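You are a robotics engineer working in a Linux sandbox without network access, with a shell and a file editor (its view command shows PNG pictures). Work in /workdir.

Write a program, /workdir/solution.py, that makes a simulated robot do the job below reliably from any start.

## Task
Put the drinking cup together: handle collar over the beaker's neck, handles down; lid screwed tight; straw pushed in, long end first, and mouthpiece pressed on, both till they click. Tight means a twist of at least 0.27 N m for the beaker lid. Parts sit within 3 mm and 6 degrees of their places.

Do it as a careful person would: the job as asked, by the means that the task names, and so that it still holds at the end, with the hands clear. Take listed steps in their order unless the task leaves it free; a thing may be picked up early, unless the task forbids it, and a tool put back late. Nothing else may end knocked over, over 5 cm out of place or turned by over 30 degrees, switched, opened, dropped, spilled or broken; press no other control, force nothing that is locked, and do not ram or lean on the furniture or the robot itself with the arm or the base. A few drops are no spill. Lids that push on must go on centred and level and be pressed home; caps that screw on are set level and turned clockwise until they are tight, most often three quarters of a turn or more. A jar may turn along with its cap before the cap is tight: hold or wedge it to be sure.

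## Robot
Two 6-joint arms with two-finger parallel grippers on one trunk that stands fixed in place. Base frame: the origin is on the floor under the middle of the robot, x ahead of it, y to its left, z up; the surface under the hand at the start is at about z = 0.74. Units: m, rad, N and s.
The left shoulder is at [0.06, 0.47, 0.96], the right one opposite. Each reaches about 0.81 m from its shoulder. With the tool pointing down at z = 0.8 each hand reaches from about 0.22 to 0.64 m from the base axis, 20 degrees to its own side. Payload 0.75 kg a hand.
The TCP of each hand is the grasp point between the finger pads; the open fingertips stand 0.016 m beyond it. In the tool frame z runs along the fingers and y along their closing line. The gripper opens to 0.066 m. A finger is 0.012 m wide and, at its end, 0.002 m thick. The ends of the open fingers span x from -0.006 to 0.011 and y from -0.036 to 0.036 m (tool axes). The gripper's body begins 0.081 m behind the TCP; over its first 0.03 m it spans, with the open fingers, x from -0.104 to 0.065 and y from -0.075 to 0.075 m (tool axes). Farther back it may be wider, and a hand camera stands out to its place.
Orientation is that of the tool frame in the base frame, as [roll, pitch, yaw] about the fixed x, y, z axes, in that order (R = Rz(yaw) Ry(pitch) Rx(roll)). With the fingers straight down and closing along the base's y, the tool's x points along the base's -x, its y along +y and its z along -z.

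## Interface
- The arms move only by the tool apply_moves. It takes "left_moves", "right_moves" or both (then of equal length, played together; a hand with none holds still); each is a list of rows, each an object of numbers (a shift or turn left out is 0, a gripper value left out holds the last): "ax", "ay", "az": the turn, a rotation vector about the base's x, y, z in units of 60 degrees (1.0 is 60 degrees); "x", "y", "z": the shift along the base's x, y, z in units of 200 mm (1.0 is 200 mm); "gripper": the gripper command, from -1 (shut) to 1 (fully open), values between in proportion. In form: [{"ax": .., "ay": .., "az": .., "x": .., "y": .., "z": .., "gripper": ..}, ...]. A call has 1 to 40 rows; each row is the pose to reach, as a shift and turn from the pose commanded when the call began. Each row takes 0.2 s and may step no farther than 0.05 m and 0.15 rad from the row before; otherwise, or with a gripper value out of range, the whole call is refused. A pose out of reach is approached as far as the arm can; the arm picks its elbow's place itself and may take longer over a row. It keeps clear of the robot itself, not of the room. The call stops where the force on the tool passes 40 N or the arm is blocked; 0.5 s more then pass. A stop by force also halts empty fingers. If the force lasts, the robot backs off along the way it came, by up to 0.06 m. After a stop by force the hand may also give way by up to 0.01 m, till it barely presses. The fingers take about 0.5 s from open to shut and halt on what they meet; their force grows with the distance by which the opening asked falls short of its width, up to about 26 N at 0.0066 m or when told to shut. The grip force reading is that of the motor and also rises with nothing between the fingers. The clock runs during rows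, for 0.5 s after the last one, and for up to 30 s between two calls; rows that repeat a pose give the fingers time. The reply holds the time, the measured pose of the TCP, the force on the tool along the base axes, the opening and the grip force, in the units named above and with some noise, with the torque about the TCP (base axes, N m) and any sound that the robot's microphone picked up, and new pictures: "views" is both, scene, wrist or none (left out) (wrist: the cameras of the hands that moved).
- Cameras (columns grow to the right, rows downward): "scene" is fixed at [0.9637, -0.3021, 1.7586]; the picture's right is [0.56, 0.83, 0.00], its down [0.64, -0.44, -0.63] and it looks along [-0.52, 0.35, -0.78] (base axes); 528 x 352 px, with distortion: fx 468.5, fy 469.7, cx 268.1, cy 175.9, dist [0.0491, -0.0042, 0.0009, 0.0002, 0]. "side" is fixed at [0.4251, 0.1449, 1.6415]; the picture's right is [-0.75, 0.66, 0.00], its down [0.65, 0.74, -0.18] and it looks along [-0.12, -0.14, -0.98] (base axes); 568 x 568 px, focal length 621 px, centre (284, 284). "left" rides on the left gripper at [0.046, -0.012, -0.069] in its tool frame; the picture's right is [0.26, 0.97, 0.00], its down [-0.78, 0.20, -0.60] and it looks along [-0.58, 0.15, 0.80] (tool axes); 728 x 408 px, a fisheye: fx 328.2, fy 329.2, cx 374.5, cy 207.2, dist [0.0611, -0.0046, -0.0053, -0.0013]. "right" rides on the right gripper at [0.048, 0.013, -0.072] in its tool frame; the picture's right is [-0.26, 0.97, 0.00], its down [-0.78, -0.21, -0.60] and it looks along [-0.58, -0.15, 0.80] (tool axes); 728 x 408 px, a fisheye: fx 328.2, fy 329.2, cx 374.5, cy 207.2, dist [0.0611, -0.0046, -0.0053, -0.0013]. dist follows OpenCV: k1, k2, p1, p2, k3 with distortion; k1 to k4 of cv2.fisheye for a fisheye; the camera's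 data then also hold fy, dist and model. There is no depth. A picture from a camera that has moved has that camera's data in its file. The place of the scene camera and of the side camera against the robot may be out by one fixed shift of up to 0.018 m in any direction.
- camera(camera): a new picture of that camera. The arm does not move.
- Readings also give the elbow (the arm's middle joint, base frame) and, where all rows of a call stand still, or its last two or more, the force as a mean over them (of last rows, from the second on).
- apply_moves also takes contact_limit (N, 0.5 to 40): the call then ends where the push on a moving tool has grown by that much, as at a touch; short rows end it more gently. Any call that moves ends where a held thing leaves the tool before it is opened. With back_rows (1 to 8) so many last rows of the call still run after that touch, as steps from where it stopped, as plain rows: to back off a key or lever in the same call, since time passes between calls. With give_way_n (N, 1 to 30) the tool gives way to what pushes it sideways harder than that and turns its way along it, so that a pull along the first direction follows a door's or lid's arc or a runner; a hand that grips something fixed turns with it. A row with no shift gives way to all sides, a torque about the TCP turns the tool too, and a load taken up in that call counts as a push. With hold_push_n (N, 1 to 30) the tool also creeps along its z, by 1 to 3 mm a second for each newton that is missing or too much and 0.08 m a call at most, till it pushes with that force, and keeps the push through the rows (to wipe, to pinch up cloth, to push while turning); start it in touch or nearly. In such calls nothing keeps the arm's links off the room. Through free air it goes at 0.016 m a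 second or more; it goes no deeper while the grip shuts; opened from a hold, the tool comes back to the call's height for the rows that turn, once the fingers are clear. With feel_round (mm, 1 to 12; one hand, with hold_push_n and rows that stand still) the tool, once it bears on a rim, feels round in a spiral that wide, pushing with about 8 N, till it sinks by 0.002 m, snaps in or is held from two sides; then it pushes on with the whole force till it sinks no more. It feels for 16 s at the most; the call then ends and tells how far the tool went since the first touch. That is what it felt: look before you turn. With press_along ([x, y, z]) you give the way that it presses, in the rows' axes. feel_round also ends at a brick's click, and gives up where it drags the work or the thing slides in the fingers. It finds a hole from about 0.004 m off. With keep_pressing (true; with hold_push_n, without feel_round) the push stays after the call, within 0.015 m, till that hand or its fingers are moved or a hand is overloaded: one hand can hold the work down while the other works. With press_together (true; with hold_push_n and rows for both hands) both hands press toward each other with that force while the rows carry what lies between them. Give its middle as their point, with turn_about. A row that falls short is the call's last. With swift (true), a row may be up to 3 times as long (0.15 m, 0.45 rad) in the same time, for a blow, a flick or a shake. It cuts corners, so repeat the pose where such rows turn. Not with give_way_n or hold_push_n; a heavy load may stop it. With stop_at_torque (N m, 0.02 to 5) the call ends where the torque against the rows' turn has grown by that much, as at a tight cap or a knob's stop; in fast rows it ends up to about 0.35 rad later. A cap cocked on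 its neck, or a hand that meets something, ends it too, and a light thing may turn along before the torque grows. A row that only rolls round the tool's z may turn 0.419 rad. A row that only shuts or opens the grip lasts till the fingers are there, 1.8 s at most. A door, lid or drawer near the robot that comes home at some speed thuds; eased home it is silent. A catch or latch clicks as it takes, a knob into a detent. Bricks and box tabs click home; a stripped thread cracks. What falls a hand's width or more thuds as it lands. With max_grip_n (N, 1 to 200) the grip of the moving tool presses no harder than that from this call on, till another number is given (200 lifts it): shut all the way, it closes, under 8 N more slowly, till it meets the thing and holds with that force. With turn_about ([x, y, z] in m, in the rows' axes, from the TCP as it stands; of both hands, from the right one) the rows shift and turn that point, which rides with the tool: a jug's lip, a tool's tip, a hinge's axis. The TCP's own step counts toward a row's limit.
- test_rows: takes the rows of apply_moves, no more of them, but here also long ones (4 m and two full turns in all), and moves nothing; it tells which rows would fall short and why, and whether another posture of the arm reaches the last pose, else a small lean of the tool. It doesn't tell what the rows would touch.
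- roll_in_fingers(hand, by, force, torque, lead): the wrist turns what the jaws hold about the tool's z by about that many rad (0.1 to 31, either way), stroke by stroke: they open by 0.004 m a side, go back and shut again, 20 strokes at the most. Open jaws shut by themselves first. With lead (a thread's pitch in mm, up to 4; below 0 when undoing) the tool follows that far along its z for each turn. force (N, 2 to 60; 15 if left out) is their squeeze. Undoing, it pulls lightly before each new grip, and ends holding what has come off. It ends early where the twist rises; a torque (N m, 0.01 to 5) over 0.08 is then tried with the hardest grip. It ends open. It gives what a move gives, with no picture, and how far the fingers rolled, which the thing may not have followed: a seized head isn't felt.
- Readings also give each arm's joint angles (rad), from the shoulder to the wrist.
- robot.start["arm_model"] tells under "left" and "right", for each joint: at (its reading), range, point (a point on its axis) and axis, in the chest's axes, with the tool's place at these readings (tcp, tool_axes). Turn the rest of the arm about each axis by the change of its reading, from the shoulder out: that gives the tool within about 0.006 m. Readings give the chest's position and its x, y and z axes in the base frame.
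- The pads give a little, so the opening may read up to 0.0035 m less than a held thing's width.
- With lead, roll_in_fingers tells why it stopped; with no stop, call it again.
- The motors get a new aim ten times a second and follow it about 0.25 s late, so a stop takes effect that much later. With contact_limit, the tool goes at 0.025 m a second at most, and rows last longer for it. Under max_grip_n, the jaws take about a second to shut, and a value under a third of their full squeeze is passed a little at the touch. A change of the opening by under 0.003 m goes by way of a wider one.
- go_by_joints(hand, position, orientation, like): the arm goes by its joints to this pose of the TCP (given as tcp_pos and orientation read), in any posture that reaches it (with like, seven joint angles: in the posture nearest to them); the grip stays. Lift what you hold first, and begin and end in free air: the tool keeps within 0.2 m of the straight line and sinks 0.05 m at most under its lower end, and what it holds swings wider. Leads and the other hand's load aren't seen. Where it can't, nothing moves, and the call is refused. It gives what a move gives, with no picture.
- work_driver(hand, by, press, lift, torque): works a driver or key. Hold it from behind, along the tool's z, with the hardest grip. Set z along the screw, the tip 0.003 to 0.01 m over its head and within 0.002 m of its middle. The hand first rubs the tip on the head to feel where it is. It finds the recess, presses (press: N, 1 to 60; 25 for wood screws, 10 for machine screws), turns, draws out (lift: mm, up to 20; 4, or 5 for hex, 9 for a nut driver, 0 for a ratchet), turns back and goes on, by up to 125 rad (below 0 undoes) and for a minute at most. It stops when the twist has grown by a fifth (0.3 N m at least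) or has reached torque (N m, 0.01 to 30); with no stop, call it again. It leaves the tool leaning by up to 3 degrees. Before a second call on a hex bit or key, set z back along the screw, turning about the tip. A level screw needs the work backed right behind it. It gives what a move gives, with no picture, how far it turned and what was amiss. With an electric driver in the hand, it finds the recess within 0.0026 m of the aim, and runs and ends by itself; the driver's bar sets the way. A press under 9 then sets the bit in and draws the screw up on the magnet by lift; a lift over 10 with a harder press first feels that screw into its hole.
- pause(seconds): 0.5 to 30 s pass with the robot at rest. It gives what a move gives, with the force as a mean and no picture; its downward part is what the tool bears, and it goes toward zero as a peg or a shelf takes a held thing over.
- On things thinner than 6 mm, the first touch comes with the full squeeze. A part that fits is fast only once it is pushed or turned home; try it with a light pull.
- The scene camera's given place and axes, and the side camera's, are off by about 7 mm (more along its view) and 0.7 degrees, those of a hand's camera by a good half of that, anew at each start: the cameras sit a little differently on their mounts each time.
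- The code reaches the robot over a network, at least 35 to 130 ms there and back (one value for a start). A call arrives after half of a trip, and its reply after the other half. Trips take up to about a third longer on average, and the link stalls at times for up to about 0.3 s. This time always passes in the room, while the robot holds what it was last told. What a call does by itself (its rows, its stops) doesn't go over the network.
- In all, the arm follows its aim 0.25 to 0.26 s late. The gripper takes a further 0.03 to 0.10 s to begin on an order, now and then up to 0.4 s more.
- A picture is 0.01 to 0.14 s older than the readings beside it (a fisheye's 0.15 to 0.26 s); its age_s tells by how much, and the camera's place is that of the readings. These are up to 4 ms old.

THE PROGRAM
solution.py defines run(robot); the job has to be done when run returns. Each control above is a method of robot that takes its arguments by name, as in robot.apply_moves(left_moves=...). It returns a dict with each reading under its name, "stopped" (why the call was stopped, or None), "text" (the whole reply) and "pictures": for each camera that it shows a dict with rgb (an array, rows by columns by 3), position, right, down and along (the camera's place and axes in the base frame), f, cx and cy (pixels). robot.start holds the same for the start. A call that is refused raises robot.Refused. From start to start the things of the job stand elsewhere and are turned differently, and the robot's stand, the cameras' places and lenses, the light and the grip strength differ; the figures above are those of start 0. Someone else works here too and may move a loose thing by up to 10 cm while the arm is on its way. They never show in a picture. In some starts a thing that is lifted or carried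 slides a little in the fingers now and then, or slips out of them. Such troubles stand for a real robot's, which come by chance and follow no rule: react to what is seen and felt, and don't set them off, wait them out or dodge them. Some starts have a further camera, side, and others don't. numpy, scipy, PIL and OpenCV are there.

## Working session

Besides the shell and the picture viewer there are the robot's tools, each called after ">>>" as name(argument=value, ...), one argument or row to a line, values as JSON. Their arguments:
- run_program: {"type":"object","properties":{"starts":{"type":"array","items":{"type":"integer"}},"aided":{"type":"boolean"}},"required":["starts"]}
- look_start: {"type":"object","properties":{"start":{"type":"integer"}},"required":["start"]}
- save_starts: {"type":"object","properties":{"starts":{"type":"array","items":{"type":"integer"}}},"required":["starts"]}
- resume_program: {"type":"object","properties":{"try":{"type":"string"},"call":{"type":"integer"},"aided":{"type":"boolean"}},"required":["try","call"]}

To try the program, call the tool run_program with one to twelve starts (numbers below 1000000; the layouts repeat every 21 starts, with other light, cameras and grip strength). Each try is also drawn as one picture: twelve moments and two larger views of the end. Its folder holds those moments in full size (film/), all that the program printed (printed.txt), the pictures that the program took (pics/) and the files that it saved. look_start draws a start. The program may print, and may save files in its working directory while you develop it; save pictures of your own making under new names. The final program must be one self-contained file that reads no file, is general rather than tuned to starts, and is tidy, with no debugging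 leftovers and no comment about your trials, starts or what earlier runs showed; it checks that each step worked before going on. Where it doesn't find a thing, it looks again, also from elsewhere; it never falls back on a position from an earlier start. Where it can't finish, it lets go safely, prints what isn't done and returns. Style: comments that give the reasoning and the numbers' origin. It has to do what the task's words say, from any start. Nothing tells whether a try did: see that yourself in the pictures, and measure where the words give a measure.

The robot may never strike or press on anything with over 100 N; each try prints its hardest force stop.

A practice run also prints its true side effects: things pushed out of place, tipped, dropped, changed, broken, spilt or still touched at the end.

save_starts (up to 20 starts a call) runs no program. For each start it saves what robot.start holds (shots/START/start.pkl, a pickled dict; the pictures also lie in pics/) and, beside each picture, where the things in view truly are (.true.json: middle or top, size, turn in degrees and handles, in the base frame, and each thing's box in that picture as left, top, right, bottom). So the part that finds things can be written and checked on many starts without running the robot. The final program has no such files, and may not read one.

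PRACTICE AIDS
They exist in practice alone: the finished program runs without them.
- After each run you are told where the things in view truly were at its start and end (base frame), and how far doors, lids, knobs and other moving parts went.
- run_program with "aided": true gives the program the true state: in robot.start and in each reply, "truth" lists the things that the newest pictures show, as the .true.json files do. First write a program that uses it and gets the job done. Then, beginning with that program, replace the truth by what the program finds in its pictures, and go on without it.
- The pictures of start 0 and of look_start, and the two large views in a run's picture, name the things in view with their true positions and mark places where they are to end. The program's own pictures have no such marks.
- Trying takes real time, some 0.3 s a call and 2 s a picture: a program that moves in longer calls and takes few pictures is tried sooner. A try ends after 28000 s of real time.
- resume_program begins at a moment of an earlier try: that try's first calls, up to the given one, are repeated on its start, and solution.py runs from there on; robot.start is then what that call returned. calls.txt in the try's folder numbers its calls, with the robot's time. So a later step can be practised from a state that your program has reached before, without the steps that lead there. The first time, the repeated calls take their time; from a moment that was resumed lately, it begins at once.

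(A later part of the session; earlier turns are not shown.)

```bash
cd /workdir && cat src/10_geom.py src/20_shapes.py src/30_vision.py src/35_fingers.py
```

```text
import copy
import functools
import itertools
from collections import namedtuple

import cv2
import numpy as np
from scipy.linalg import block_diag
from scipy.ndimage import gaussian_filter, maximum_filter
from scipy.spatial import KDTree
from scipy.spatial.transform import Rotation

MM = 0.001
DEG = np.pi / 180
EX, EY, EZ = np.eye(3)
TABLE = 0.74  # Height of the table, from the robot's description.


# ---------------------------------------------------------------------------------------------
# Rigid motions. A pose is a 4 x 4 matrix.
# ---------------------------------------------------------------------------------------------

def norm(v):
    return np.linalg.norm(v, axis=-1)


def unit(v):
    return v / (norm(v)[..., None] + 1e-12)


def wrap(angle):
    return (angle + np.pi) % (2 * np.pi) - np.pi


def bearing(v):
    return np.arctan2(v[1], v[0])


def angle_between(a, b):
    return np.arccos(np.clip(unit(a) @ unit(b), -1, 1))


def turn(vector):
    return cv2.Rodrigues(np.asarray(vector, float))[0]


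def turn_vector(rotation):
    return Rotation.from_matrix(rotation).as_rotvec()


def turn_onto(a, b):
    """The smallest turn that takes direction a to direction b."""
    return turn(unit(np.cross(a, b)) * angle_between(a, b))


def make_pose(position=(0, 0, 0), rotation=None):
    pose = np.eye(4)
    pose[:3, 3] = position
    if rotation is not None:
        pose[:3, :3] = rotation
    return pose


def inverse(pose):
    return make_pose(-pose[:3, :3].T @ pose[:3, 3], pose[:3, :3].T)


def carry(pose, points):
    return np.asarray(points) @ pose[:3, :3].T + pose[:3, 3]


def shifted(pose, by):
    return make_pose(pose[:3, 3] + by, pose[:3, :3])


def turned(pose, rotation, about=None):
    about = pose[:3, 3] if about is None else about
    return make_pose(about + rotation @ (pose[:3, 3] - about), rotation @ pose[:3, :3])


def difference(a, b):
    """Shift and turn (six numbers) that take pose a to pose b."""
    return np.r_[b[:3, 3] - a[:3, 3], turn_vector(b[:3, :3] @ a[:3, :3].T)]


def moved(pose, step):
    return make_pose(pose[:3, 3] + step[:3], turn(step[3:]) @ pose[:3, :3])


def all_round(pose, count=24):
    """The pose turned about its own z in even steps."""
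    return [pose @ make_pose(rotation=turn(2 * np.pi * i / count * EZ)) for i in range(count)]


def lean(pose):
    return angle_between(pose[:3, 2], EZ)


# ---------------------------------------------------------------------------------------------
# Shapes. Each is a list of convex pieces, with its origin in the middle of its underside.
# The sizes (mm) were measured by fitting these outlines to close pictures of the parts.
# ---------------------------------------------------------------------------------------------

PIECE = 18  # Longest piece, mm: the fisheye bends longer edges by more than a pixel.


def sweep(first, last):
    """The convex pieces between two like polygons."""
    count = int(np.ceil(norm((last - first).mean(0)) / PIECE))
    cuts = [first + (last - first) * t for t in np.linspace(0, 1, count + 1)]
    return [np.vstack(pair) * MM for pair in zip(cuts, cuts[1:])]


def lathe(profile):
    """A round body from its (radius, height) profile."""
    sides = 48 if max(r for r, _ in profile) > 10 else 20
    a = np.arange(sides) * 2 * np.pi / sides
    rings = [np.c_[r * np.cos(a), r * np.sin(a), np.full(sides, z)] for r, z in profile]
    return [piece for pair in zip(rings, rings[1:]) for piece in sweep(*pair)]


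def rounded(u0, u1, v0, v1, corner):
    """A rectangle with its corners cut off."""
    return np.array([(u + su * du, v + sv * dv) for u, su in ((u0, 1), (u1, -1))
                     for v, sv in ((v0, 1), (v1, -1)) for du, dv in ((corner, 0), (0, corner))])


def bar(section, axis, start, end):
    section = np.asarray(section, float)
    return sweep(np.insert(section, axis, start, axis=1), np.insert(section, axis, end, axis=1))


def lattice(x, y, z, step=15):
    """Points all through a box, about `step` apart."""
    return np.array(list(itertools.product(*[np.linspace(a, b, int((b - a) / step) + 2) for a, b in (x, y, z)]))) * MM


def thinned(points):
    return points[np.unique(np.floor(points / (8 * MM)), axis=0, return_index=True)[1]]


def collar_shape():
    """A ring with two L-shaped handles along x. It stands on the handles' ends."""
    wall = np.insert(rounded(27.15, 34.3, 49.4, 61.5, 0.5), 1, 0, axis=1)
    cuts = [wall @ turn(a * EZ) for a in np.linspace(0, 2 * np.pi, 37)]
    handle = (bar(rounded(-11, 11, 51.7, 60.3, 1.7), 0, 32, 64.5)
              + bar(rounded(56.1, 66.2, -11, 11, 1.7), 2, 0.8, 58.6))
    return ([piece for pair in zip(cuts, cuts[1:]) for piece in sweep(*pair)]
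            + handle + [piece * [-1, 1, 1] for piece in handle])


SHAPES = {
    # The beaker's grey foot hardly differs from the table, so only the white body is fitted.
    "beaker": lathe([(29, 8.5), (29, 68.3), (32, 68.3), (32, 71.9), (26.5, 71.9), (26.5, 98.4)]),
    "collar": collar_shape(),
    "lid": lathe([(30.9, 0.8), (30.9, 16.4), (29.2, 18.3), (8.5, 18.3), (8.5, 26.4)]),
    "holder": bar(rounded(-30.1, 30.1, 1.2, 23.5, 0.5), 0, -38, 38),
    "straw": lathe([(4.03, 0), (4.03, 92.4), (7.05, 92.4), (7.05, 105.8), (4.05, 105.8), (4.05, 131.7)]),
    "mouthpiece": lathe([(7.4, 0), (7.45, 14.9), (5.1, 21.1), (5.5, 27), (4.1, 29)]),
}
POINTS = {name: np.unique(np.vstack(shape).round(5), axis=0) for name, shape in SHAPES.items()}
POINTS["beaker"] = np.vstack([POINTS["beaker"]] + lathe([(37, 0), (37, 6)]))
HEIGHT = {name: points[:, 2].max() for name, points in POINTS.items()}
# Fewer points, to keep clear of. The holder's also cover its top and its peg.
CLOUDS = {name: thinned(points) for name, points in POINTS.items()}
CLOUDS["holder"] = np.vstack([CLOUDS["holder"], thinned(lattice((-38, 38), (-30, 30), (23.5, 23.5), 8)), [0.022, 0, 0.034]])

# The ways in which each thing can rest on the table, the likeliest first, as turns (degrees) about its x and y.
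RESTS = {"beaker": [(0, 0)], "collar": [(0, 0), (65, 0), (180, 0), (0, 90)], "lid": [(0, 0), (180, 0), (90, 0)],
         "holder": [(0, 0)], "straw": [(88, 0), (0, 0)], "mouthpiece": [(0, 0), (90, 0)]}
# Where the straw (in a hole) and the mouthpiece (over a peg) stand in the holder.
IN_HOLDER = {"straw": np.array([-22, 0, 2]) * MM, "mouthpiece": np.array([22, 0, 24]) * MM}
# Height of each part's underside over the beaker's in the finished cup.
SEAT = {"collar": 22.5 * MM, "lid": 84 * MM, "straw": 18 * MM, "mouthpiece": 138.4 * MM}
# The same height where the part, coming down, first meets the cup ...
ENTRY = {"collar": 49 * MM, "lid": 98.4 * MM, "straw": 110.4 * MM, "mouthpiece": 149.7 * MM}
# ... and the middle of the end that meets it, in the part's own axes.
MOUTH = {name: EZ * (49.4 * MM if name == "collar" else 0) for name in SEAT}


def resting(name, place, yaw=0.0, tip=None):
    """The pose of a thing on the table with its middle over `place`."""
    tip = tip or RESTS[name][0]
    rotation = turn(yaw * EZ) @ turn(np.r_[tip, 0] * DEG)
    middle = rotation[:, 2] * HEIGHT[name] / 2
    lowest = (POINTS[name] @ rotation[2]).min() if any(tip) else 0
    return make_pose([place[0] - middle[0], place[1] - middle[1], TABLE - lowest], rotation)


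def all_rests(name, place, step):
    """All the ways in which a thing can lie at a place, turned by `step` degrees at a time."""
    for tip in RESTS[name]:
        repeat = 360 if sum(tip) % 180 else 180 if name in ("collar", "holder") else 1
        yield [resting(name, place, yaw * DEG, tip) for yaw in range(0, repeat, step)]


def look_alikes(name, pose):
    """The poses in which a part fills the same space."""
    return all_round(pose, 2 if name == "collar" else 24)


def middle_of(name, pose):
    return carry(pose, EZ * HEIGHT[name] / 2)


# ---------------------------------------------------------------------------------------------
# Pictures
# ---------------------------------------------------------------------------------------------

# The colours of each thing once grey is evened out, from deep shade to overexposure, as a polygon
# of (hue in degrees, saturation in percent). Drawn round the histograms of their pixels.
COLOURS = {
    "lid": ((203, 24), (235, 24), (235, 100), (203, 100)),
    "collar": ((165, 22), (196, 22), (196, 100), (165, 100)),
    "mouthpiece": ((6, 45), (26, 45), (32, 57), (36, 60), (35, 100), (6, 100)),
    "straw": ((36, 100), (38, 57), (43, 44), (52, 38), (66, 33), (66, 100)),
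    "holder": ((27, 18), (28, 45), (33, 55), (38, 55), (43, 42), (52, 36), (63, 32), (63, 10), (45, 14)),
    "ball": ((285, 20), (340, 20), (340, 100), (285, 100)),
}
PALETTES = {name: cv2.fillPoly(np.zeros((101, 361), np.uint8), [np.int32(corners)], 1)
            for name, corners in COLOURS.items()}
FAINT = 13  # Grey levels of colour that the pictures' grain stays under.


class Picture:
    """A picture with its lens. The camera sits at `mount` on the Guess `carrier`."""

    def __init__(self, data, carrier, mount, grey, blinds=()):
        self.carrier, self.mount = carrier, mount
        self.focal = np.array([data["f"], data.get("fy", data["f"])])
        self.centre = np.array([data["cx"], data["cy"]])
        self.fisheye = data.get("model") == "fisheye"
        radial = list(data.get("dist", [0, 0]))[:4 if self.fisheye else 2]
        self.bend = np.array(radial[::-1] + [1.0])
        self.rgb = data["rgb"].astype(np.float32)
        self.size = np.array(self.rgb.shape[1::-1])
        even = np.where(self.rgb > 250, 1, np.minimum(self.rgb * grey.mean() / grey / 255, 1))
        self.hsv = cv2.cvtColor(even.astype(np.float32), cv2.COLOR_RGB2HSV)
        self.strengths = {}
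        self.blinds = self.draw(blinds, inverse(mount))

    def camera(self):
        return self.carrier.world() @ self.mount

    def seen_from(self, pose):
        return inverse(self.camera()) @ pose

    def project(self, points):
        """Pixels of points that are given in the camera's axes."""
        off = np.hypot(points[..., 0], points[..., 1]) + 1e-12
        depth = points[..., 2]
        t = np.minimum(np.arctan2(off, depth) if self.fisheye else off / np.maximum(depth, 1e-3), 1.5)
        return points[..., :2] * (t * np.polyval(self.bend, t * t) / off)[..., None] * self.focal + self.centre

    def pixel(self, points):
        return self.project(carry(inverse(self.camera()), points))

    def ray(self, pixel):
        """The direction, in the base frame, in which a pixel looks."""
        flat = (np.asarray(pixel) - self.centre) / self.focal
        t = bent = norm(flat)
        for _ in range(8):
            t = bent / np.polyval(self.bend, t * t)
        t = t if self.fisheye else np.arctan(t)
        return self.camera()[:3, :3] @ np.r_[unit(flat) * np.sin(t), np.cos(t)]

    def point_at_height(self, pixel, height):
        eye, ray = self.camera()[:3, 3], self.ray(pixel)
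        return eye + ray * (height - eye[2]) / min(ray[2], -1e-3)

    def within(self, pixels, margin=0):
        return ((pixels >= margin) & (pixels <= self.size - 1 - margin)).all(-1)

    def strength(self, name):
        """How strongly each pixel shows the thing's colour, in grey levels; 0 where it doesn't."""
        if name not in self.strengths:
            hue, saturation, bright = cv2.split(self.hsv)
            if name == "beaker":  # The table and the beaker's grey foot stay under about 100 grey levels.
                value = np.maximum(255 * bright * (1 - saturation) - 85, 0) * (saturation < 0.2)
            else:
                value = 255 * bright * saturation * PALETTES[name][np.int32(100 * saturation), np.int32(hue)]
            self.strengths[name] = value.astype(np.float32)
        return self.strengths[name]

    def mask(self, name):
        return self.strength(name) > FAINT

    def draw(self, shape, pose):
        """Rough distance image of a shape (pose in the camera's axes); infinite beside it."""
        image = np.full(self.rgb.shape[:2], np.inf, np.float32)
        pieces = [carry(pose, piece) for piece in shape]
        for distance, piece in sorted(((norm(p.mean(0)), p) for p in pieces), key=lambda item: -item[0]):
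            if piece[:, 2].max() > 0:
                hull = cv2.convexHull(np.rint(self.project(piece) * 16).astype(np.int32))
                cv2.fillConvexPoly(image, hull, float(distance), shift=4)
        return image

    def outline(self, shape, pose, spacing=3.0):
        """Points of a shape (in its own axes) on its outline, and the outward normals there."""
        points, flats, normals, sides, starts = [], [], [], [], [0]
        for piece in shape:
            flat = self.project(carry(pose, piece))
            loop = cv2.convexHull(flat.astype(np.float32), returnPoints=False)[:, 0]
            loop = np.r_[loop, loop[0]]
            steps = np.diff(flat[loop], axis=0)
            outward = unit(steps[:, ::-1] * [1, -1])
            run = np.r_[0, np.cumsum(norm(steps))]
            at = np.arange(spacing / 2, run[-1], spacing)
            side = np.searchsorted(run, at) - 1
            share = ((at - run[side]) / (run[side + 1] - run[side]))[:, None]
            points.append(piece[loop[side]] * (1 - share) + piece[loop[side + 1]] * share)
            flats.append(flat[loop[side]] + steps[side] * share)
            normals.append(outward[side])
            sides.append(np.c_[outward, -(outward * flat[loop[:-1]]).sum(1)])
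            starts.append(starts[-1] + len(steps))
        points, flats, normals, sides = map(np.vstack, (points, flats, normals, sides))
        keep = np.flatnonzero(self.within(flats, 4))
        for beyond in (0.05, 3.0):  # No other piece may cover the point or lie just outside it.
            probe = np.c_[flats[keep] + normals[keep] * beyond, np.ones(len(keep))]
            keep = keep[(np.maximum.reduceat(probe @ sides.T, starts[:-1], axis=1) > 0).all(1)]
        return points[keep], normals[keep]

    def edges(self, name, pixels, normals, reach):
        """How far along each normal the thing's colour ends, whether such an end was found, and
        where none can be told."""
        steps = np.arange(-reach - 3, reach + 3.1, 0.5)
        where = pixels[:, None] + normals[:, None] * steps[:, None]
        rgb, strength = sample(self.rgb, where), sample(self.strength(name), where)
        slope = norm(rgb[:, 7:-5] - rgb[:, 5:-7]) + 0.5 * norm(rgb[:, 8:-4] - rgb[:, 4:-8])
        inside, outside = strength[:, 2:-10], strength[:, 11:-1]
        is_end = (inside > FAINT) & (outside < 0.35 * inside)
        offsets, found = peaks(slope, is_end & (slope > 12), steps[6:-6])
        # White has its like in walls and windows, other colours fade under glare, and all in deep shade.
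        doubt = strength[:, -1] > FAINT if name == "beaker" else rgb[:, :5].min(2).mean(1) > 150
        doubt |= rgb[:, 4:9].max(2).min(1) < 25
        return offsets, found, ~found & doubt


def sample(image, pixels, how=cv2.INTER_LINEAR):
    return cv2.remap(image, pixels.astype(np.float32), None, how, borderMode=cv2.BORDER_REPLICATE)
< truncated lines 341-438 >
...ct(world, pulls)
            miss = ((flat - pixels) * normals).sum(1) + 0.2 * state[index]
            weight = 1 / (noise * (1 + (miss / tolerance) ** 2)) ** 2
            normal_matrix += rows.T @ (rows * weight[:, None])
            gradient += rows.T @ (miss * weight)
        covariance = np.linalg.inv(normal_matrix)
        state = state - covariance @ gradient
        unknowns.values, unknowns.covariance = state[:count], covariance[:count, :count]


def covers(picture, guesses):
    """For each guess, where in the picture something nearer hides it (with a few pixels to spare)."""
    drawn = {g.name: picture.draw(SHAPES[g.name], picture.seen_from(g.world())) for g in guesses}
    wider = {name: cv2.erode(image, np.ones((7, 7))) for name, image in drawn.items()}
    blinds = cv2.erode(picture.blinds, np.ones((7, 7)))
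    result = []
    for guess in guesses:
        # Distances are those of the pieces' middles, so in doubt a thing counts as hidden.
        # What stands in the holder is seen against it, though.
        hidden = blinds < wider[guess.name] + 12 * MM
        for name, image in wider.items():
            if name != guess.name:
                hidden |= image < wider[guess.name] + (0 if name == "holder" else 12 * MM)
        result.append(hidden)
    return result


def fit_edges(pictures, guesses, reaches=(9, 5, 3, 2)):
    """Draws the outlines of the guesses onto the edges, looking less far (pixels) each time."""
    for reach in reaches:
        matches = []
        for guess in guesses:
            guess.support = guess.expected = 0
        for picture in pictures:
            for guess, hidden in zip(guesses, covers(picture, guesses)):
                pose = picture.seen_from(guess.world())
                points, normals = picture.outline(SHAPES[guess.name], pose)
                if not len(points):
                    continue
                pixels = picture.project(carry(pose, points))
                free = sample(np.uint8(hidden), pixels[None], cv2.INTER_NEAREST)[0] == 0
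                offsets, found, doubt = picture.edges(guess.name, pixels, normals, reach)
                use = free & found
                guess.support += (use & (abs(offsets) < 1.3)).sum()
                guess.expected += (free & ~doubt).sum()
                if use.sum() >= 8:
                    # Neighbouring points err alike: all of them count as about 30 independent ones.
                    noise = 0.15 * reach * np.sqrt(1 + use.sum() / 30)
                    matches.append((picture, guess, points[use], normals[use],
                                    (pixels + normals * offsets[:, None])[use], noise))
        if matches:
            adjust(matches, 0.6 * reach)


def slide(picture, name, pose, hidden, reach):
    """The shift (pixels) that best lays a silhouette on a patch of its colour, and how well (to 1)."""
    inside = np.isfinite(picture.draw(SHAPES[name], picture.seen_from(pose))).astype(np.uint8)
    area = cv2.countNonZero(inside)
    if area < 20:
        return np.zeros(2), 0.0
    around = cv2.dilate(inside, np.ones((9, 9)))
    x, y, w, h = cv2.boundingRect(around)
    box = np.s_[y:y + h, x:x + w]
    pattern = 2 * inside[box].astype(np.float32) - around[box]
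    window = np.s_[y:y + h + 2 * reach, x:x + w + 2 * reach]
    coloured, unknown = (np.pad(image, reach)[window].astype(np.float32)
                         for image in (picture.mask(name), hidden & ~picture.mask(name)))
    score = cv2.matchTemplate(coloured, pattern, cv2.TM_CCORR)
    shown = area - cv2.matchTemplate(unknown, inside[box].astype(np.float32), cv2.TM_CCORR)
    far = norm(np.moveaxis(np.indices(score.shape), 0, -1) - reach) / reach
    _, best, _, at = cv2.minMaxLoc(score / (0.7 * shown + 0.3 * area) * (1 - 0.1 * far))
    return np.array(at) - reach, best


def fit_blobs(pictures, guesses, reach):
    """Brings the guesses near enough to the patches of their colours for fit_edges to take over."""
    matches = []
    for picture in pictures:
        for guess, hidden in zip(guesses, covers(picture, guesses)):
            shift, quality = slide(picture, guess.name, guess.world(), hidden, reach)
            shown = picture.within(picture.pixel(carry(guess.world(), POINTS[guess.name])))
            if quality > 0.45 and shown.mean() > 0.4:
                middle = np.tile(POINTS[guess.name][shown].mean(0), (2, 1))
                pixels = picture.pixel(carry(guess.world(), middle)) + shift
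                matches.append((picture, guess, middle, np.eye(2), pixels, 1.5))
    if matches:
        adjust(matches, 3 * reach)


def on_work_area(point):
    """The part of the table that the hands can reach, in front of the robot's base plate."""
    return 0.15 < point[0] < 0.85 and abs(point[1]) < 0.45


def patches(picture, name):
    """Places on the table where a patch of the thing's colour has about the thing's size."""
    mask = cv2.morphologyEx(picture.mask(name).astype(np.uint8), cv2.MORPH_OPEN, np.ones((2, 2)))
    _, _, stats, centres = cv2.connectedComponentsWithStats(cv2.morphologyEx(mask, cv2.MORPH_CLOSE, np.ones((5, 5))))
    places = []
    for area, centre in zip(stats[1:, cv2.CC_STAT_AREA], centres[1:]):
        level = middle_of(name, resting(name, (0, 0)))[2]
        place = picture.point_at_height(centre, level)
        if area >= 15 and on_work_area(place):
            pose = picture.seen_from(resting(name, place))
            ratio = area / max(np.isfinite(picture.draw(SHAPES[name], pose)).sum(), 1)
            if 0.25 < ratio < 3.5:
                places.append((abs(np.log(ratio)), place))
    return [place for _, place in sorted(places, key=lambda item: item[0])[:4]]


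def on_table(shift, yaw):
    return spread([shift, shift, 0], [0, 0, yaw])


def any_way(name, pose, shift, tilt):
    return spread(shift, tilt, lever=middle_of(name, pose) - pose[:3, 3])


def trial(pictures, name, pose, ways, camera_ways):
    """Fits one guess at a thing's pose by itself. Returns its merit (to 2; 0 if it is wrong) and the pose."""
    pictures = [copy.copy(picture) for picture in pictures]
    guess, *carriers = independent((pose, ways, name), *[(p.carrier.world(), camera_ways, None) for p in pictures])
    for picture, carrier in zip(pictures, carriers):
        picture.carrier = carrier
    fit_edges(pictures, [guess], (12, 9, 6, 4, 3, 2))
    fills = sorted(slide(p, name, guess.pose(), np.isfinite(p.blinds), 1)[1] for p in pictures)[-2:]
    sunk = max(TABLE - 2 * MM - carry(guess.pose(), POINTS[name])[:, 2].min(), 0)
    holds = guess.support >= 18 and guess.share() > 0.65 and fills[0] > 0.5 and sunk < 12 * MM
    return holds * (guess.share() + np.mean(fills) - sunk / (50 * MM)), guess.pose()


def hole_contrast(picture, pose):
    """How clearly (0 to about 0.5) the lid's dark hole shows where this pose has it: on top of the
    spout, or on the floor of the hollow side. Its outline is much the same either way up."""
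    pose = picture.seen_from(pose)
    height = 26.4 if pose[:3, 2] @ pose[:3, 3] < 0 else 16
    points = np.array([(0, 0, height)] + [(6.5 * np.cos(a), 6.5 * np.sin(a), height) for a in np.arange(12) * 30 * DEG])
    pixels = picture.project(carry(pose, points * MM + lattice((-2, 2), (-2, 2), (0, 0), 1)[:, None]))
    blue = sample(picture.rgb, pixels)[..., 2] + 1
    on_lid = (sample(picture.strength("lid"), pixels)[:, 1:] > FAINT).all(1)
    return np.clip(on_lid * (1 - blue[:, 0] / np.percentile(blue[:, 1:], 20, axis=1)), 0, 0.5).max()


def search(picture, name, camera_ways):
    """The pose of a thing that rests as usual anywhere on the table in this picture, or None."""
    if name == "beaker":  # The parts that are on it already hide some of it.
        picture = copy.copy(picture)
        picture.blinds = np.where(picture.mask("collar") | picture.mask("lid"), np.float32(0), picture.blinds)

    def slid(pose):
        shift, fill = slide(picture, name, pose, np.isfinite(picture.blinds), 40)
        middle = middle_of(name, pose)
        return fill, shifted(pose, picture.point_at_height(picture.pixel(middle) + shift, middle[2]) - middle)

    fits = [(0, None)]
    for place in patches(picture, name):
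        starts = sorted(map(slid, next(all_rests(name, place, 12))), key=lambda item: -item[0])
        fits += [trial([picture], name, pose, on_table(10 * MM, 10 * DEG), camera_ways)
                 for fill, pose in starts[:3] if fill > 0.25]
    return max(fits, key=lambda item: item[0])[1]


def free_poses(pictures, name, place):
    """Poses near a place, tilted any way, in which a thing covers little but its own colour in
    all these pictures. They are found by climbing from many random ones."""
    apart = [cv2.distanceTransform(np.uint8(~picture.mask(name)), cv2.DIST_L2, 3) for picture in pictures]

    def reward(points):
        """For rows of points: 1 if all lie on the colour, a half for those that can't be seen."""
        total = 0
        for picture, distances in zip(pictures, apart):
            pixels = picture.pixel(points)
            hidden = sample(picture.blinds, pixels, cv2.INTER_NEAREST) < norm(points - picture.camera()[:3, 3])
            total += np.where(picture.within(pixels), np.maximum(6 / (6 + sample(distances, pixels)), hidden / 2), 0.5)
        return (total * (points[..., 2] > TABLE - 4 * MM)).mean(1) / len(pictures)

    def merits(turns, middles):
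        return reward(model @ turns.reshape(-1, 3, 3).transpose(0, 2, 1) + middles.reshape(-1, 1, 3))

    room = lattice((-180, 180), (-180, 180), (5, 160), 9.5) + [*place[:2], TABLE]
    coloured = reward(room[:, None])
    if coloured.max() < 0.75:
        return []
    rng, middle = np.random.default_rng(0), middle_of(name, np.eye(4))
    model = rng.permutation(CLOUDS[name])[:60] - middle
    turns = Rotation.from_quat(rng.normal(size=(4000, 4))).as_matrix()
    middles = rng.choice(room[coloured > 0.9 * coloured.max()], 4000)
    middles -= np.einsum("nij,nj->ni", turns, rng.choice(model, 4000))
    best = np.argsort(-merits(turns, middles))[:50]
    for scale in np.geomspace(1, 0.08, 16):
        steps = rng.normal(size=(50, 30, 6)) * np.linspace(0, scale, 30)[:, None]
        twists = Rotation.from_rotvec(0.6 * steps[..., 3:].reshape(-1, 3)).as_matrix().reshape(50, 30, 3, 3)
        turns, middles = twists @ turns[best][:, None], middles[best][:, None] + 15 * MM * steps[..., :3]
        values = merits(turns, middles).reshape(50, 30)
        order = np.argsort(-values.max(1))
        best = order, values.argmax(1)[order]
    poses = []
    for pose in map(make_pose, middles[best], turns[best]):
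        if all(abs(pose[:3, 2] @ other[:3, 2]) < np.cos(15 * DEG) for other in poses[2:]):
            poses.append(pose)
    # The colour alone hardly tells one end of a thing from the other.
    return [pose @ make_pose(rotation=turn(over * EX)) @ make_pose(-middle) for pose in poses[:8] for over in (0, np.pi)]


# ---------------------------------------------------------------------------------------------
# The fingers as the hand's own camera sees them (tool axes, mm, y counted from the pad).
# Their straight edges were measured in pictures taken at several openings.
# ---------------------------------------------------------------------------------------------

FINGER_EDGES = (((-3.1, 0.6, 13.0), (-17.8, 4.5, -30.0), 30),  # Far edge of the inner face,
                ((-0.8, 0.4, 15.3), (6.3, 0.4, 15.3), 10),  # the tip,
                ((8.2, 2.5, 13.5), (14.9, 17.2, -20.0), 24))  # near edge of the outer face.
# Cross-sections from the tip back: z, least and most x, least and most y.
FINGER_SECTIONS = ((15.3, -2.3, 7.9, 0.4, 1.8), (-22, -15.1, 15.5, 3.6, 18.2), (-31, -18.2, 19.5, 4.4, 30),
                   (-42, -22, 19, 5.3, 34), (-66, -30, 15, 7, 40))


def finger_shape(gap):
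    cuts = [np.array([(x, y + gap / MM / 2, z) for x in (x0, x1) for y in (y0, y1)])
            for z, x0, x1, y0, y1 in FINGER_SECTIONS]
    finger = [piece for pair in zip(cuts, cuts[1:]) for piece in sweep(*pair)]
    return finger + [piece * [1, -1, 1] for piece in finger]


def find_mount(pictures, gaps):
    """The camera's true pose in the tool frame, from the fingers' edges at several openings.

    The given pose is off by several millimetres, more than the open jaws have to spare round
    the lid. Also returns the share of the edges' points that were found."""
    lens = copy.copy(pictures[0])
    lines = [np.linspace(a, b, count) * [1, side, 1] * MM for a, b, count in FINGER_EDGES for side in (1, -1)]
    shut = np.vstack(lines)
    points = np.vstack([shut + np.sign(shut) * EY * gap / 2 for gap in gaps])
    along = np.vstack([np.gradient(line, axis=0) for line in lines] * len(gaps))
    # Dark fingers before a dark table: the logarithm evens the contrast out.
    logs = [np.log(cv2.GaussianBlur(p.rgb.mean(2), (0, 0), 0.8) + 10) for p in pictures]
    slopes = [np.dstack([cv2.Sobel(image, -1, 1, 0), cv2.Sobel(image, -1, 0, 1)]) / 8 for image in logs]

    def layout(view):
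        pixels = lens.project(carry(view, points))
        return pixels, unit(lens.project(carry(view, points + along / 10)) - pixels)[:, ::-1] * [1, -1]

    def contrast(pixels, normals):
        """Evidence of an edge across each normal; no single strong edge may outweigh the rest."""
        found = np.vstack([sample(*pair) for pair in zip(slopes, np.split(pixels, len(gaps)))])
        across = abs((found * normals[:, None]).sum(2))
        askew = abs((found * (normals[:, ::-1] * [1, -1])[:, None]).sum(2))
        clean = np.maximum(across - askew, 0)
        return clean / (clean + 0.04)

    def refined(view):
        lens.carrier, tool = independent((np.eye(4), spread(0, 0), None), (view, spread(3 * MM, 0.3 * DEG), None))
        for reach in (5, 3, 2):
            pixels, normals = layout(tool.pose())
            steps = np.arange(-reach, reach + 0.1, 0.5)
            values = contrast(pixels[:, None] + normals[:, None] * steps[:, None], normals)
            values = cv2.GaussianBlur(values, (5, 1), 0)
            offsets, found = peaks(values, values > 0.15, steps)
            adjust([(lens, tool, points[found], normals[found], (pixels + normals * offsets[:, None])[found], 0.7)],
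                   0.5 * reach)
        return values[:, len(steps) // 2].mean(), inverse(tool.pose()), (found & (abs(offsets) < 1)).mean()

    given, lens.mount = inverse(lens.mount), np.eye(4)
    starts = []
    for depth in np.arange(-24, 24.1, 2):
        shifts = np.array(list(itertools.product(*[np.arange(-14, 14.1, 0.7)] * 2, [depth]))) * MM
        scores = contrast(lens.project(carry(given, points)[:, None] + shifts), layout(given)[1]).mean(0)
        starts.append((scores.max(), shifted(given, shifts[scores.argmax()])))
    starts.sort(key=lambda item: -item[0])
    return max((refined(view) for _, view in starts[:6]), key=lambda item: item[0])[1:]
```

```bash
cd /workdir && sed -n 130,240p src/30_vision.py; cat src/40_arm.py
```

```text
        doubt |= rgb[:, 4:9].max(2).min(1) < 25
        return offsets, found, ~found & doubt


def sample(image, pixels, how=cv2.INTER_LINEAR):
    return cv2.remap(image, pixels.astype(np.float32), None, how, borderMode=cv2.BORDER_REPLICATE)


def peaks(values, allowed, steps):
    """Per row, the place of the best allowed local maximum (near ones preferred), if there is one."""
    before, middle, after = values[:, :-2], values[:, 1:-1], values[:, 2:]
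    score = (middle * (middle >= before) * (middle > after) * allowed[:, 1:-1]
             * np.exp(-(steps[1:-1] / steps[-1]) ** 2))
    at = np.arange(len(values)), score.argmax(1)
    bend = np.minimum(before[at] + after[at] - 2 * middle[at], -1e-9)
    between = np.clip((before[at] - after[at]) / (2 * bend), -0.5, 0.5)
    return steps[at[1] + 1] + between * (steps[1] - steps[0]), score[at] > 0


# ---------------------------------------------------------------------------------------------
# Fitting outlines to pictures
# ---------------------------------------------------------------------------------------------

def spread(shift, tilt, axes=np.eye(3), lever=np.zeros(3)):
    """The ways in which a pose may be off, as columns of one standard deviation each.

    Shifts and turns go along `axes`; the turns are about the point at `lever` from the origin."""
    shifts, turns = axes * np.broadcast_to(shift, 3), axes * np.broadcast_to(tilt, 3)
    return np.block([[shifts, np.cross(lever, turns.T).T], [np.zeros((3, 3)), turns]])


class Unknowns:
    """Numbers that a fit has to find, each scaled so that its prior is a standard normal.

    The groups (slices) in `jumpy` have long tails: mostly small, but now and then large."""

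    def __init__(self, count, jumpy=()):
        self.values, self.covariance, self.jumpy = np.zeros(count), np.eye(count), jumpy

    def stiffness(self):
        stiffness = np.ones(len(self.values))
        for group in self.jumpy:
            stiffness[group] = 1 / (1 + self.values[group] @ self.values[group] / 6)
        return stiffness


class Guess:
    """An uncertain pose in the frame of the Guess `parent` (None: the base frame).

    `ways` tells how the unknowns shift and turn it."""

    def __init__(self, pose, ways, unknowns, parent=None, name=None):
        self.prior, self.ways, self.unknowns, self.parent, self.name = pose, ways, unknowns, parent, name
        self.expected = 0  # Points of its outline that should be in view ...
        self.support = 0  # ... and those that lie on an edge of the right colour.

    def pose(self):
        return moved(self.prior, self.ways @ self.unknowns.values)

    def world(self):
        return self.pose() if self.parent is None else self.parent.world() @ self.pose()

    def chain(self):
        return [self] + (self.parent.chain() if self.parent else [])

    def share(self):
        return self.support / max(self.expected, 1)

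    def effect(self, points, pulls):
        """The change, per unknown, of how far riding points lie along `pulls` (base frame)."""
        axes = np.eye(3) if self.parent is None else self.parent.world()[:3, :3]
        return np.c_[pulls @ axes, np.cross(points - self.world()[:3, 3], pulls) @ axes] @ self.ways


def independent(*entries):
    """Guesses, from (pose, ways, name), whose errors have nothing to do with each other."""
    ways = block_diag(*[entry[1] for entry in entries])
    unknowns = Unknowns(ways.shape[1])
    return [Guess(pose, ways[6 * i:6 * i + 6], unknowns, name=name) for i, (pose, _, name) in enumerate(entries)]


def adjust(matches, tolerance):
    """Sets the unknowns so that model points meet their pixels along the normals.

    A match is (picture, guess, points, normals, pixels, noise). Each gets a small free offset
    as well, because blur and glare make a thing look about 0.2 pixels larger or smaller."""
    unknowns = matches[0][1].unknowns
    count = len(unknowns.values)
    state = np.r_[unknowns.values, np.zeros(len(matches))]
    for _ in range(5):
        stiffness = np.r_[unknowns.stiffness(), np.ones(len(matches))]
        normal_matrix, gradient = np.diag(stiffness), stiffness * state
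        for index, (picture, guess, points, normals, pixels, noise) in enumerate(matches, count):
            camera = picture.camera()
            world = carry(guess.world(), points)
            local = carry(inverse(camera), world)
            flat = picture.project(local)
            slopes = (picture.project(local[:, None] + 1e-6 * np.eye(3)) - flat[:, None]) / 1e-6
            pulls = (slopes * normals[:, None]).sum(2) @ camera[:3, :3].T
            rows = np.zeros((len(points), len(state)))
            rows[:, index] = 0.2
            for sign, chain in ((1, guess.chain()), (-1, picture.carrier.chain())):
                for link in chain:
                    rows[:, :count] += sign * link.effect(world, pulls)
            miss = ((flat - pixels) * normals).sum(1) + 0.2 * state[index]
            weight = 1 / (noise * (1 + (miss / tolerance) ** 2)) ** 2
            normal_matrix += rows.T @ (rows * weight[:, None])
            gradient += rows.T @ (miss * weight)
        covariance = np.linalg.inv(normal_matrix)
        state = state - covariance @ gradient
        unknowns.values, unknowns.covariance = state[:count], covariance[:count, :count]
# ---------------------------------------------------------------------------------------------
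# The arms
# ---------------------------------------------------------------------------------------------

class Setback(Exception):
    """A step went wrong; the state has to be looked at anew before it is tried again."""


OPEN = 66 * MM
BLOCKED = 3.5 * MM  # A hand that is free ends less than this above where it was sent.
STILL = 0.0008  # Half a step of the joints' encoders, rad.
# Link lengths and the kink of the upper arm, worked out from robot.start["arm_model"].
UPPER_ARM, FOREARM, HAND, KINK = 0.3059, 0.3, 0.1997, 0.1959
HAND_AXES = np.array([[0, 0, 1], [0, 1, 0], [-1, 0, 0]])  # Of the tool, with the wrist straight.
# How far an arm's truth may lie from its readings: six joint zeros, the pose of its base, the
# pose of its tool. The sizes come from comparing readings with pictures.
ARM_ERRORS = np.r_[0.02, 0.015, 0.015, 0.05, 0.03, 0.06,
                   [4 * MM] * 3, [0.007] * 3, [0.5 * MM] * 3, [0.004] * 3]
# Rough joint stiffness, N m per rad, from the force readings against the lag behind the command.
STIFFNESS = np.array([100, 260, 240, 80, 70, 9])


class Arm:
    """One arm. Poses that go in and out are true ones, by the errors estimated so far."""

    def __init__(self, robot, name):
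        self.robot, self.name = robot, name
        self.side = 1 if name == "right" else -1  # The arms mirror each other.
        model = robot.start["arm_model"][name]
        self.shoulder = np.round(robot.start["chest position"], 2) + model["point"][1]
        self.limits = np.delete(model["range"], 2, axis=0)  # The third joint is a dummy.
        self.errors = np.zeros(len(ARM_ERRORS))
        self.trim = np.zeros((2, 6))  # What this arm's lags differ by from the usual ones.
        self.mount = self.grey = None
        self.heard = ""
        self.failed_grasps = []
        self.read(robot.start)
        self.aim = self.joints.copy()  # The joint angles last commanded.

    def read(self, reply):
        self.reply = reply
        self.heard += "".join(line for line in reply["text"].splitlines() if line.startswith("heard"))
        self.read_pose = make_pose(reply[self.name + "_tcp_pos"],
                                   Rotation.from_euler("xyz", reply[self.name + "_orientation"]).as_matrix())
        # The pose is given with more digits than the joint angles are.
        self.joints = self.backward(self.read_pose)
        if self.joints is None or min(self.joints[2], self.joints[4]) < 0.15:
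            self.joints = np.delete(reply[self.name + "_joint angles"], 2)
        self.gap = reply[self.name + "_finger_gap"]
        self.squeeze = reply[self.name + "_grip_force"]
        self.twist = -self.read_pose[:3, 2] @ reply[self.name + "_wrist_torque"]  # Against turning clockwise.

    def forward(self, q):
        waist = turn(self.side * q[0] * EZ)
        upper = waist @ turn((q[1] + KINK - np.pi / 2) * EY)
        fore = waist @ turn((q[1] + q[2] - np.pi / 2) * EY)
        tool = fore @ turn(self.side * q[3] * EX) @ turn(q[4] * EY) @ turn(self.side * q[5] * EX) @ HAND_AXES
        return make_pose(self.shoulder + UPPER_ARM * upper[:, 0] + FOREARM * fore[:, 0] + HAND * tool[:, 2], tool)

    def backward(self, pose):
        """Joint angles with the elbow up and the wrist bent down, or None if out of reach."""
        wrist = pose[:3, 3] - HAND * pose[:3, 2] - self.shoulder
        span = norm(wrist)
        if not 0.1 < span < UPPER_ARM + FOREARM:
            return None
        rise = np.arcsin(wrist[2] / span)
        upper = rise + np.arccos((UPPER_ARM ** 2 + span ** 2 - FOREARM ** 2) / (2 * UPPER_ARM * span))
        fore = rise - np.arccos((FOREARM ** 2 + span ** 2 - UPPER_ARM ** 2) / (2 * FOREARM * span))
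        m = (turn(bearing(wrist) * EZ) @ turn(-fore * EY)).T @ pose[:3, :3] @ HAND_AXES.T
        return np.array([self.side * bearing(wrist), np.pi / 2 - KINK - upper, upper + KINK - fore,
                         self.side * np.arctan2(m[1, 0], -m[2, 0]), np.arccos(np.clip(m[0, 0], -1, 1)),
                         self.side * np.arctan2(m[0, 1], m[0, 2])])

    def mountings(self, errors):
        """The errors of the base and of the tool as poses, to go before and after the arm's own."""
        base = moved(make_pose(self.shoulder), errors[6:12]) @ make_pose(-self.shoulder)
        return base, moved(np.eye(4), errors[12:])

    def pose_at(self, joints, errors=None):
        errors = self.errors if errors is None else errors
        base, tool = self.mountings(errors)
        return base @ self.forward(joints + errors[:6]) @ tool

    def pose(self):
        return self.pose_at(self.joints)

    def error_effects(self):
        """How the true pose changes with each of the errors."""
        pose = self.pose()
        return np.array([difference(pose, self.pose_at(self.joints, self.errors + step)) / 1e-5
                         for step in 1e-5 * np.eye(len(self.errors))]).T

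    def joints_for(self, pose):
        """The readings at which the tool is truly at `pose`, or None if it can't go there."""
        base, tool = self.mountings(self.errors)
        joints = self.backward(inverse(base) @ pose @ inverse(tool))
        if joints is None:
            return None
        joints = joints - self.errors[:6]
        within = (joints > self.limits[:, 0] + 0.05).all() and (joints < self.limits[:, 1] - 0.05).all()
        # With the elbow or the wrist straight, the arm stalls instead of following its rows;
        # turned backward, it meets the trunk.
        return joints if within and joints[2] > 0.35 and joints[4] > 0.15 and abs(joints[0]) < 1.6 else None

    def strain(self, pose):
        """0 for an easy pose, growing toward a straight elbow or wrist or a joint's end."""
        q = self.joints_for(pose)
        if q is None:
            return np.inf
        tight = np.maximum([(q[1] - 1.05) / 0.1, (0.95 - q[2]) / 0.3, (0.55 - q[4]) / 0.2, (q[4] - 1.9) / 0.15,
                            (abs(q[3]) - 0.6) / 0.9, (abs(q[5]) - 1.6) / 1.0], 0)
        return tight @ tight

    def lags(self, joints):
        """Reading less command for a joint that has moved up (row 0) or down (row 1) its scale.

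        Weight and friction, both growing with the arm's reach, as measured on free moves."""
        reach = norm((self.forward(joints)[:3, 3] - self.shoulder)[:2])
        return self.trim + [[-0.002, 0.0065, 0.001, -0.002, 0, -0.002],
                            [0.002, 0.066 * reach, 0.013, 0.002, 0.0035, 0.002]]

    def aims_for(self, path):
        """The commands under which the joints, lagging as they do, pass along `path`."""
        up, down = self.lags(self.joints)
        aims, last, lag = [], self.joints, np.clip(self.joints - self.aim, up - 0.003, down + 0.003)
        for joints in path:
            up, down = self.lags(joints)
            change = joints - last
            moves = abs(change) > STILL
            lag = np.where(moves, np.where(change > 0, up, down), lag)
            last = np.where(moves, joints, last)
            aims.append(joints - lag)
        return aims

    def play(self, aims, opening=None):
        """Commands these joint angles one after another."""
        fine = [self.aim]
        for aim in aims:
            step = difference(self.forward(fine[-1]), self.forward(aim))
            angle = max(norm(step[3:]), abs(aim - fine[-1]).max())
            count = int(max(norm(step[:3]) / 0.04, angle / 0.12)) + 1  # Under a row's limits.
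            fine += list(np.linspace(fine[-1], aim, count + 1)[1:])
        for first in range(1, len(fine), 24):
            origin, rows = self.forward(self.aim), []
            for aim in fine[first:first + 24]:
                step = difference(origin, self.forward(aim)) / np.repeat([0.2, 60 * DEG], 3)
                rows.append(dict(zip(("x", "y", "z", "ax", "ay", "az"), step.tolist())))
                if opening is not None:
                    rows[-1]["gripper"] = float(np.clip(2 * opening / OPEN - 1, -1, 1))
                self.aim = aim
            self.read(self.robot.apply_moves(**{self.name + "_moves": rows}))
            self.check_stop()

    def check_stop(self):
        if self.reply["stopped"] or "out of reach" in self.reply["text"]:
            self.aim = self.slack()
            raise Setback(f"the {self.name} hand fell short: {self.reply['stopped'] or 'out of reach'}")

    def slack(self):
        """The command under which the arm stays where it is and presses on nothing."""
        return self.joints - self.lags(self.joints).mean(0)

    def follow(self, poses, step):
        """Goes straight from pose to pose, by `step` a row."""
        path = []
        for start, end in zip([self.pose()] + poses, poses):
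            way = difference(start, end)
            count = int(max(norm(way[:3]), norm(way[3:]) * 0.12) / step) + 1
            path += [self.joints_for(moved(start, way * (i + 1) / count)) for i in range(count)]
        if path[-1] is None:
            raise Setback(f"the {self.name} hand can't reach that far")
        aims = self.aims_for([joints for joints in path if joints is not None])
        # A joint that reverses overshoots if its command jumps across the friction in one row.
        self.play([(self.aim + aims[0]) / 2] + aims)

    def move(self, target, step=20 * MM):
        """Goes straight toward a pose. Returns how far above it the hand ends."""
        self.follow([target], step)
        return self.pose()[2, 3] - target[2, 3]

    def settle(self, target, point=np.zeros(3), tolerance=0.5 * MM, tries=6):
        """Nudges the free hand until `point` (tool axes) is where `target` has it.

        The joints stick and slip by about a millimetre, so this may take a few goes; each one
        teaches their friction a little better. Height matters less than the place sideways."""
        for _ in range(tries):
            pose, before = self.pose(), self.joints
            miss = carry(target, point) - carry(pose, point)
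            askew = norm(difference(pose, target)[3:])
            if norm(miss * [1, 1, 0.35]) < tolerance and askew < 0.8 * DEG:
                return
            goal = shifted(pose, miss) if askew < 0.4 * DEG else target
            if min(self.move(goal, 8 * MM), -miss[2]) > BLOCKED + 2 * MM:
                raise Setback(f"something is in the way of the {self.name} hand")
            wanted = self.joints_for(goal)
            went = np.array([wanted > before + STILL, wanted < before - STILL])
            limit = np.array([2, 8, 6, 2, 4, 2]) * 0.001  # The spread among arms.
            self.trim = np.clip(self.trim + 0.3 * went * (self.joints - wanted), -limit, limit)

    def swing(self, target=None):
        """Goes by the joints through free air, or with no target stays. Either makes the commanded
        pose known again, which it isn't after a stop."""
        joints = self.joints if target is None else self.joints_for(target)
        if joints is None:
            raise Setback(f"the {self.name} hand can't reach that far")
        aim = self.slack() if target is None else self.aims_for([joints])[0]
        pose = self.forward(aim)
        try:
            self.read(self.robot.go_by_joints(
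                hand=self.name, position=pose[:3, 3].tolist(), like=np.insert(aim, 2, 0).tolist(),
                orientation=Rotation.from_matrix(pose[:3, :3]).as_euler("xyz").tolist()))
        except self.robot.Refused as refusal:
            raise Setback(f"the {self.name} hand can't go there: {refusal}") from None
        self.aim = aim
        self.check_stop()

    def pressing(self, force):
        """The command under which the fingertips press straight down on what they rest on.

        Each joint is led by just the torque that it has to give. A command that merely lay
        deeper would push sideways almost as hard as down, and tip the cup."""
        tips = 8 * MM * EZ
        here = carry(self.pose(), tips)[2]
        levers = np.array([carry(self.pose_at(self.joints + step), tips)[2] - here for step in 1e-5 * np.eye(6)]) / 1e-5
        return self.joints - self.lags(self.joints)[0] * [0, 1, 1, 0, 0, 0] - force * levers / STIFFNESS

    def jaws(self, opening):
        self.play([self.aim] * 2, opening)

    def down(self, position, tilt=0.0, heading=None):
        """A pose with the fingers down, leaning by `tilt` toward `heading` (default: straight out)."""
        heading = bearing(np.asarray(position) - self.shoulder) if heading is None else heading
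        return make_pose(position, turn(heading * EZ) @ turn((np.pi - tilt) * EY))

    def at_height(self, pose, height):
        """The pose brought to this height, leaning outward as far as the reach demands."""
        allowed = min(self.strain(pose), 10)
        pose = shifted(pose, (height - pose[2, 3]) * EZ)
        axis = unit(np.cross(pose[:3, 3] - self.shoulder, EZ))
        leans = [turned(pose, turn(axis * angle * DEG)) for angle in range(0, 50, 5)]
        return leans[np.argmin([max(self.strain(leaning) - allowed, 1) + i / 6 for i, leaning in enumerate(leans)])]

    def lift(self, by):
        self.move(self.at_height(self.pose(), self.pose()[2, 3] + by), 8 * MM)
```

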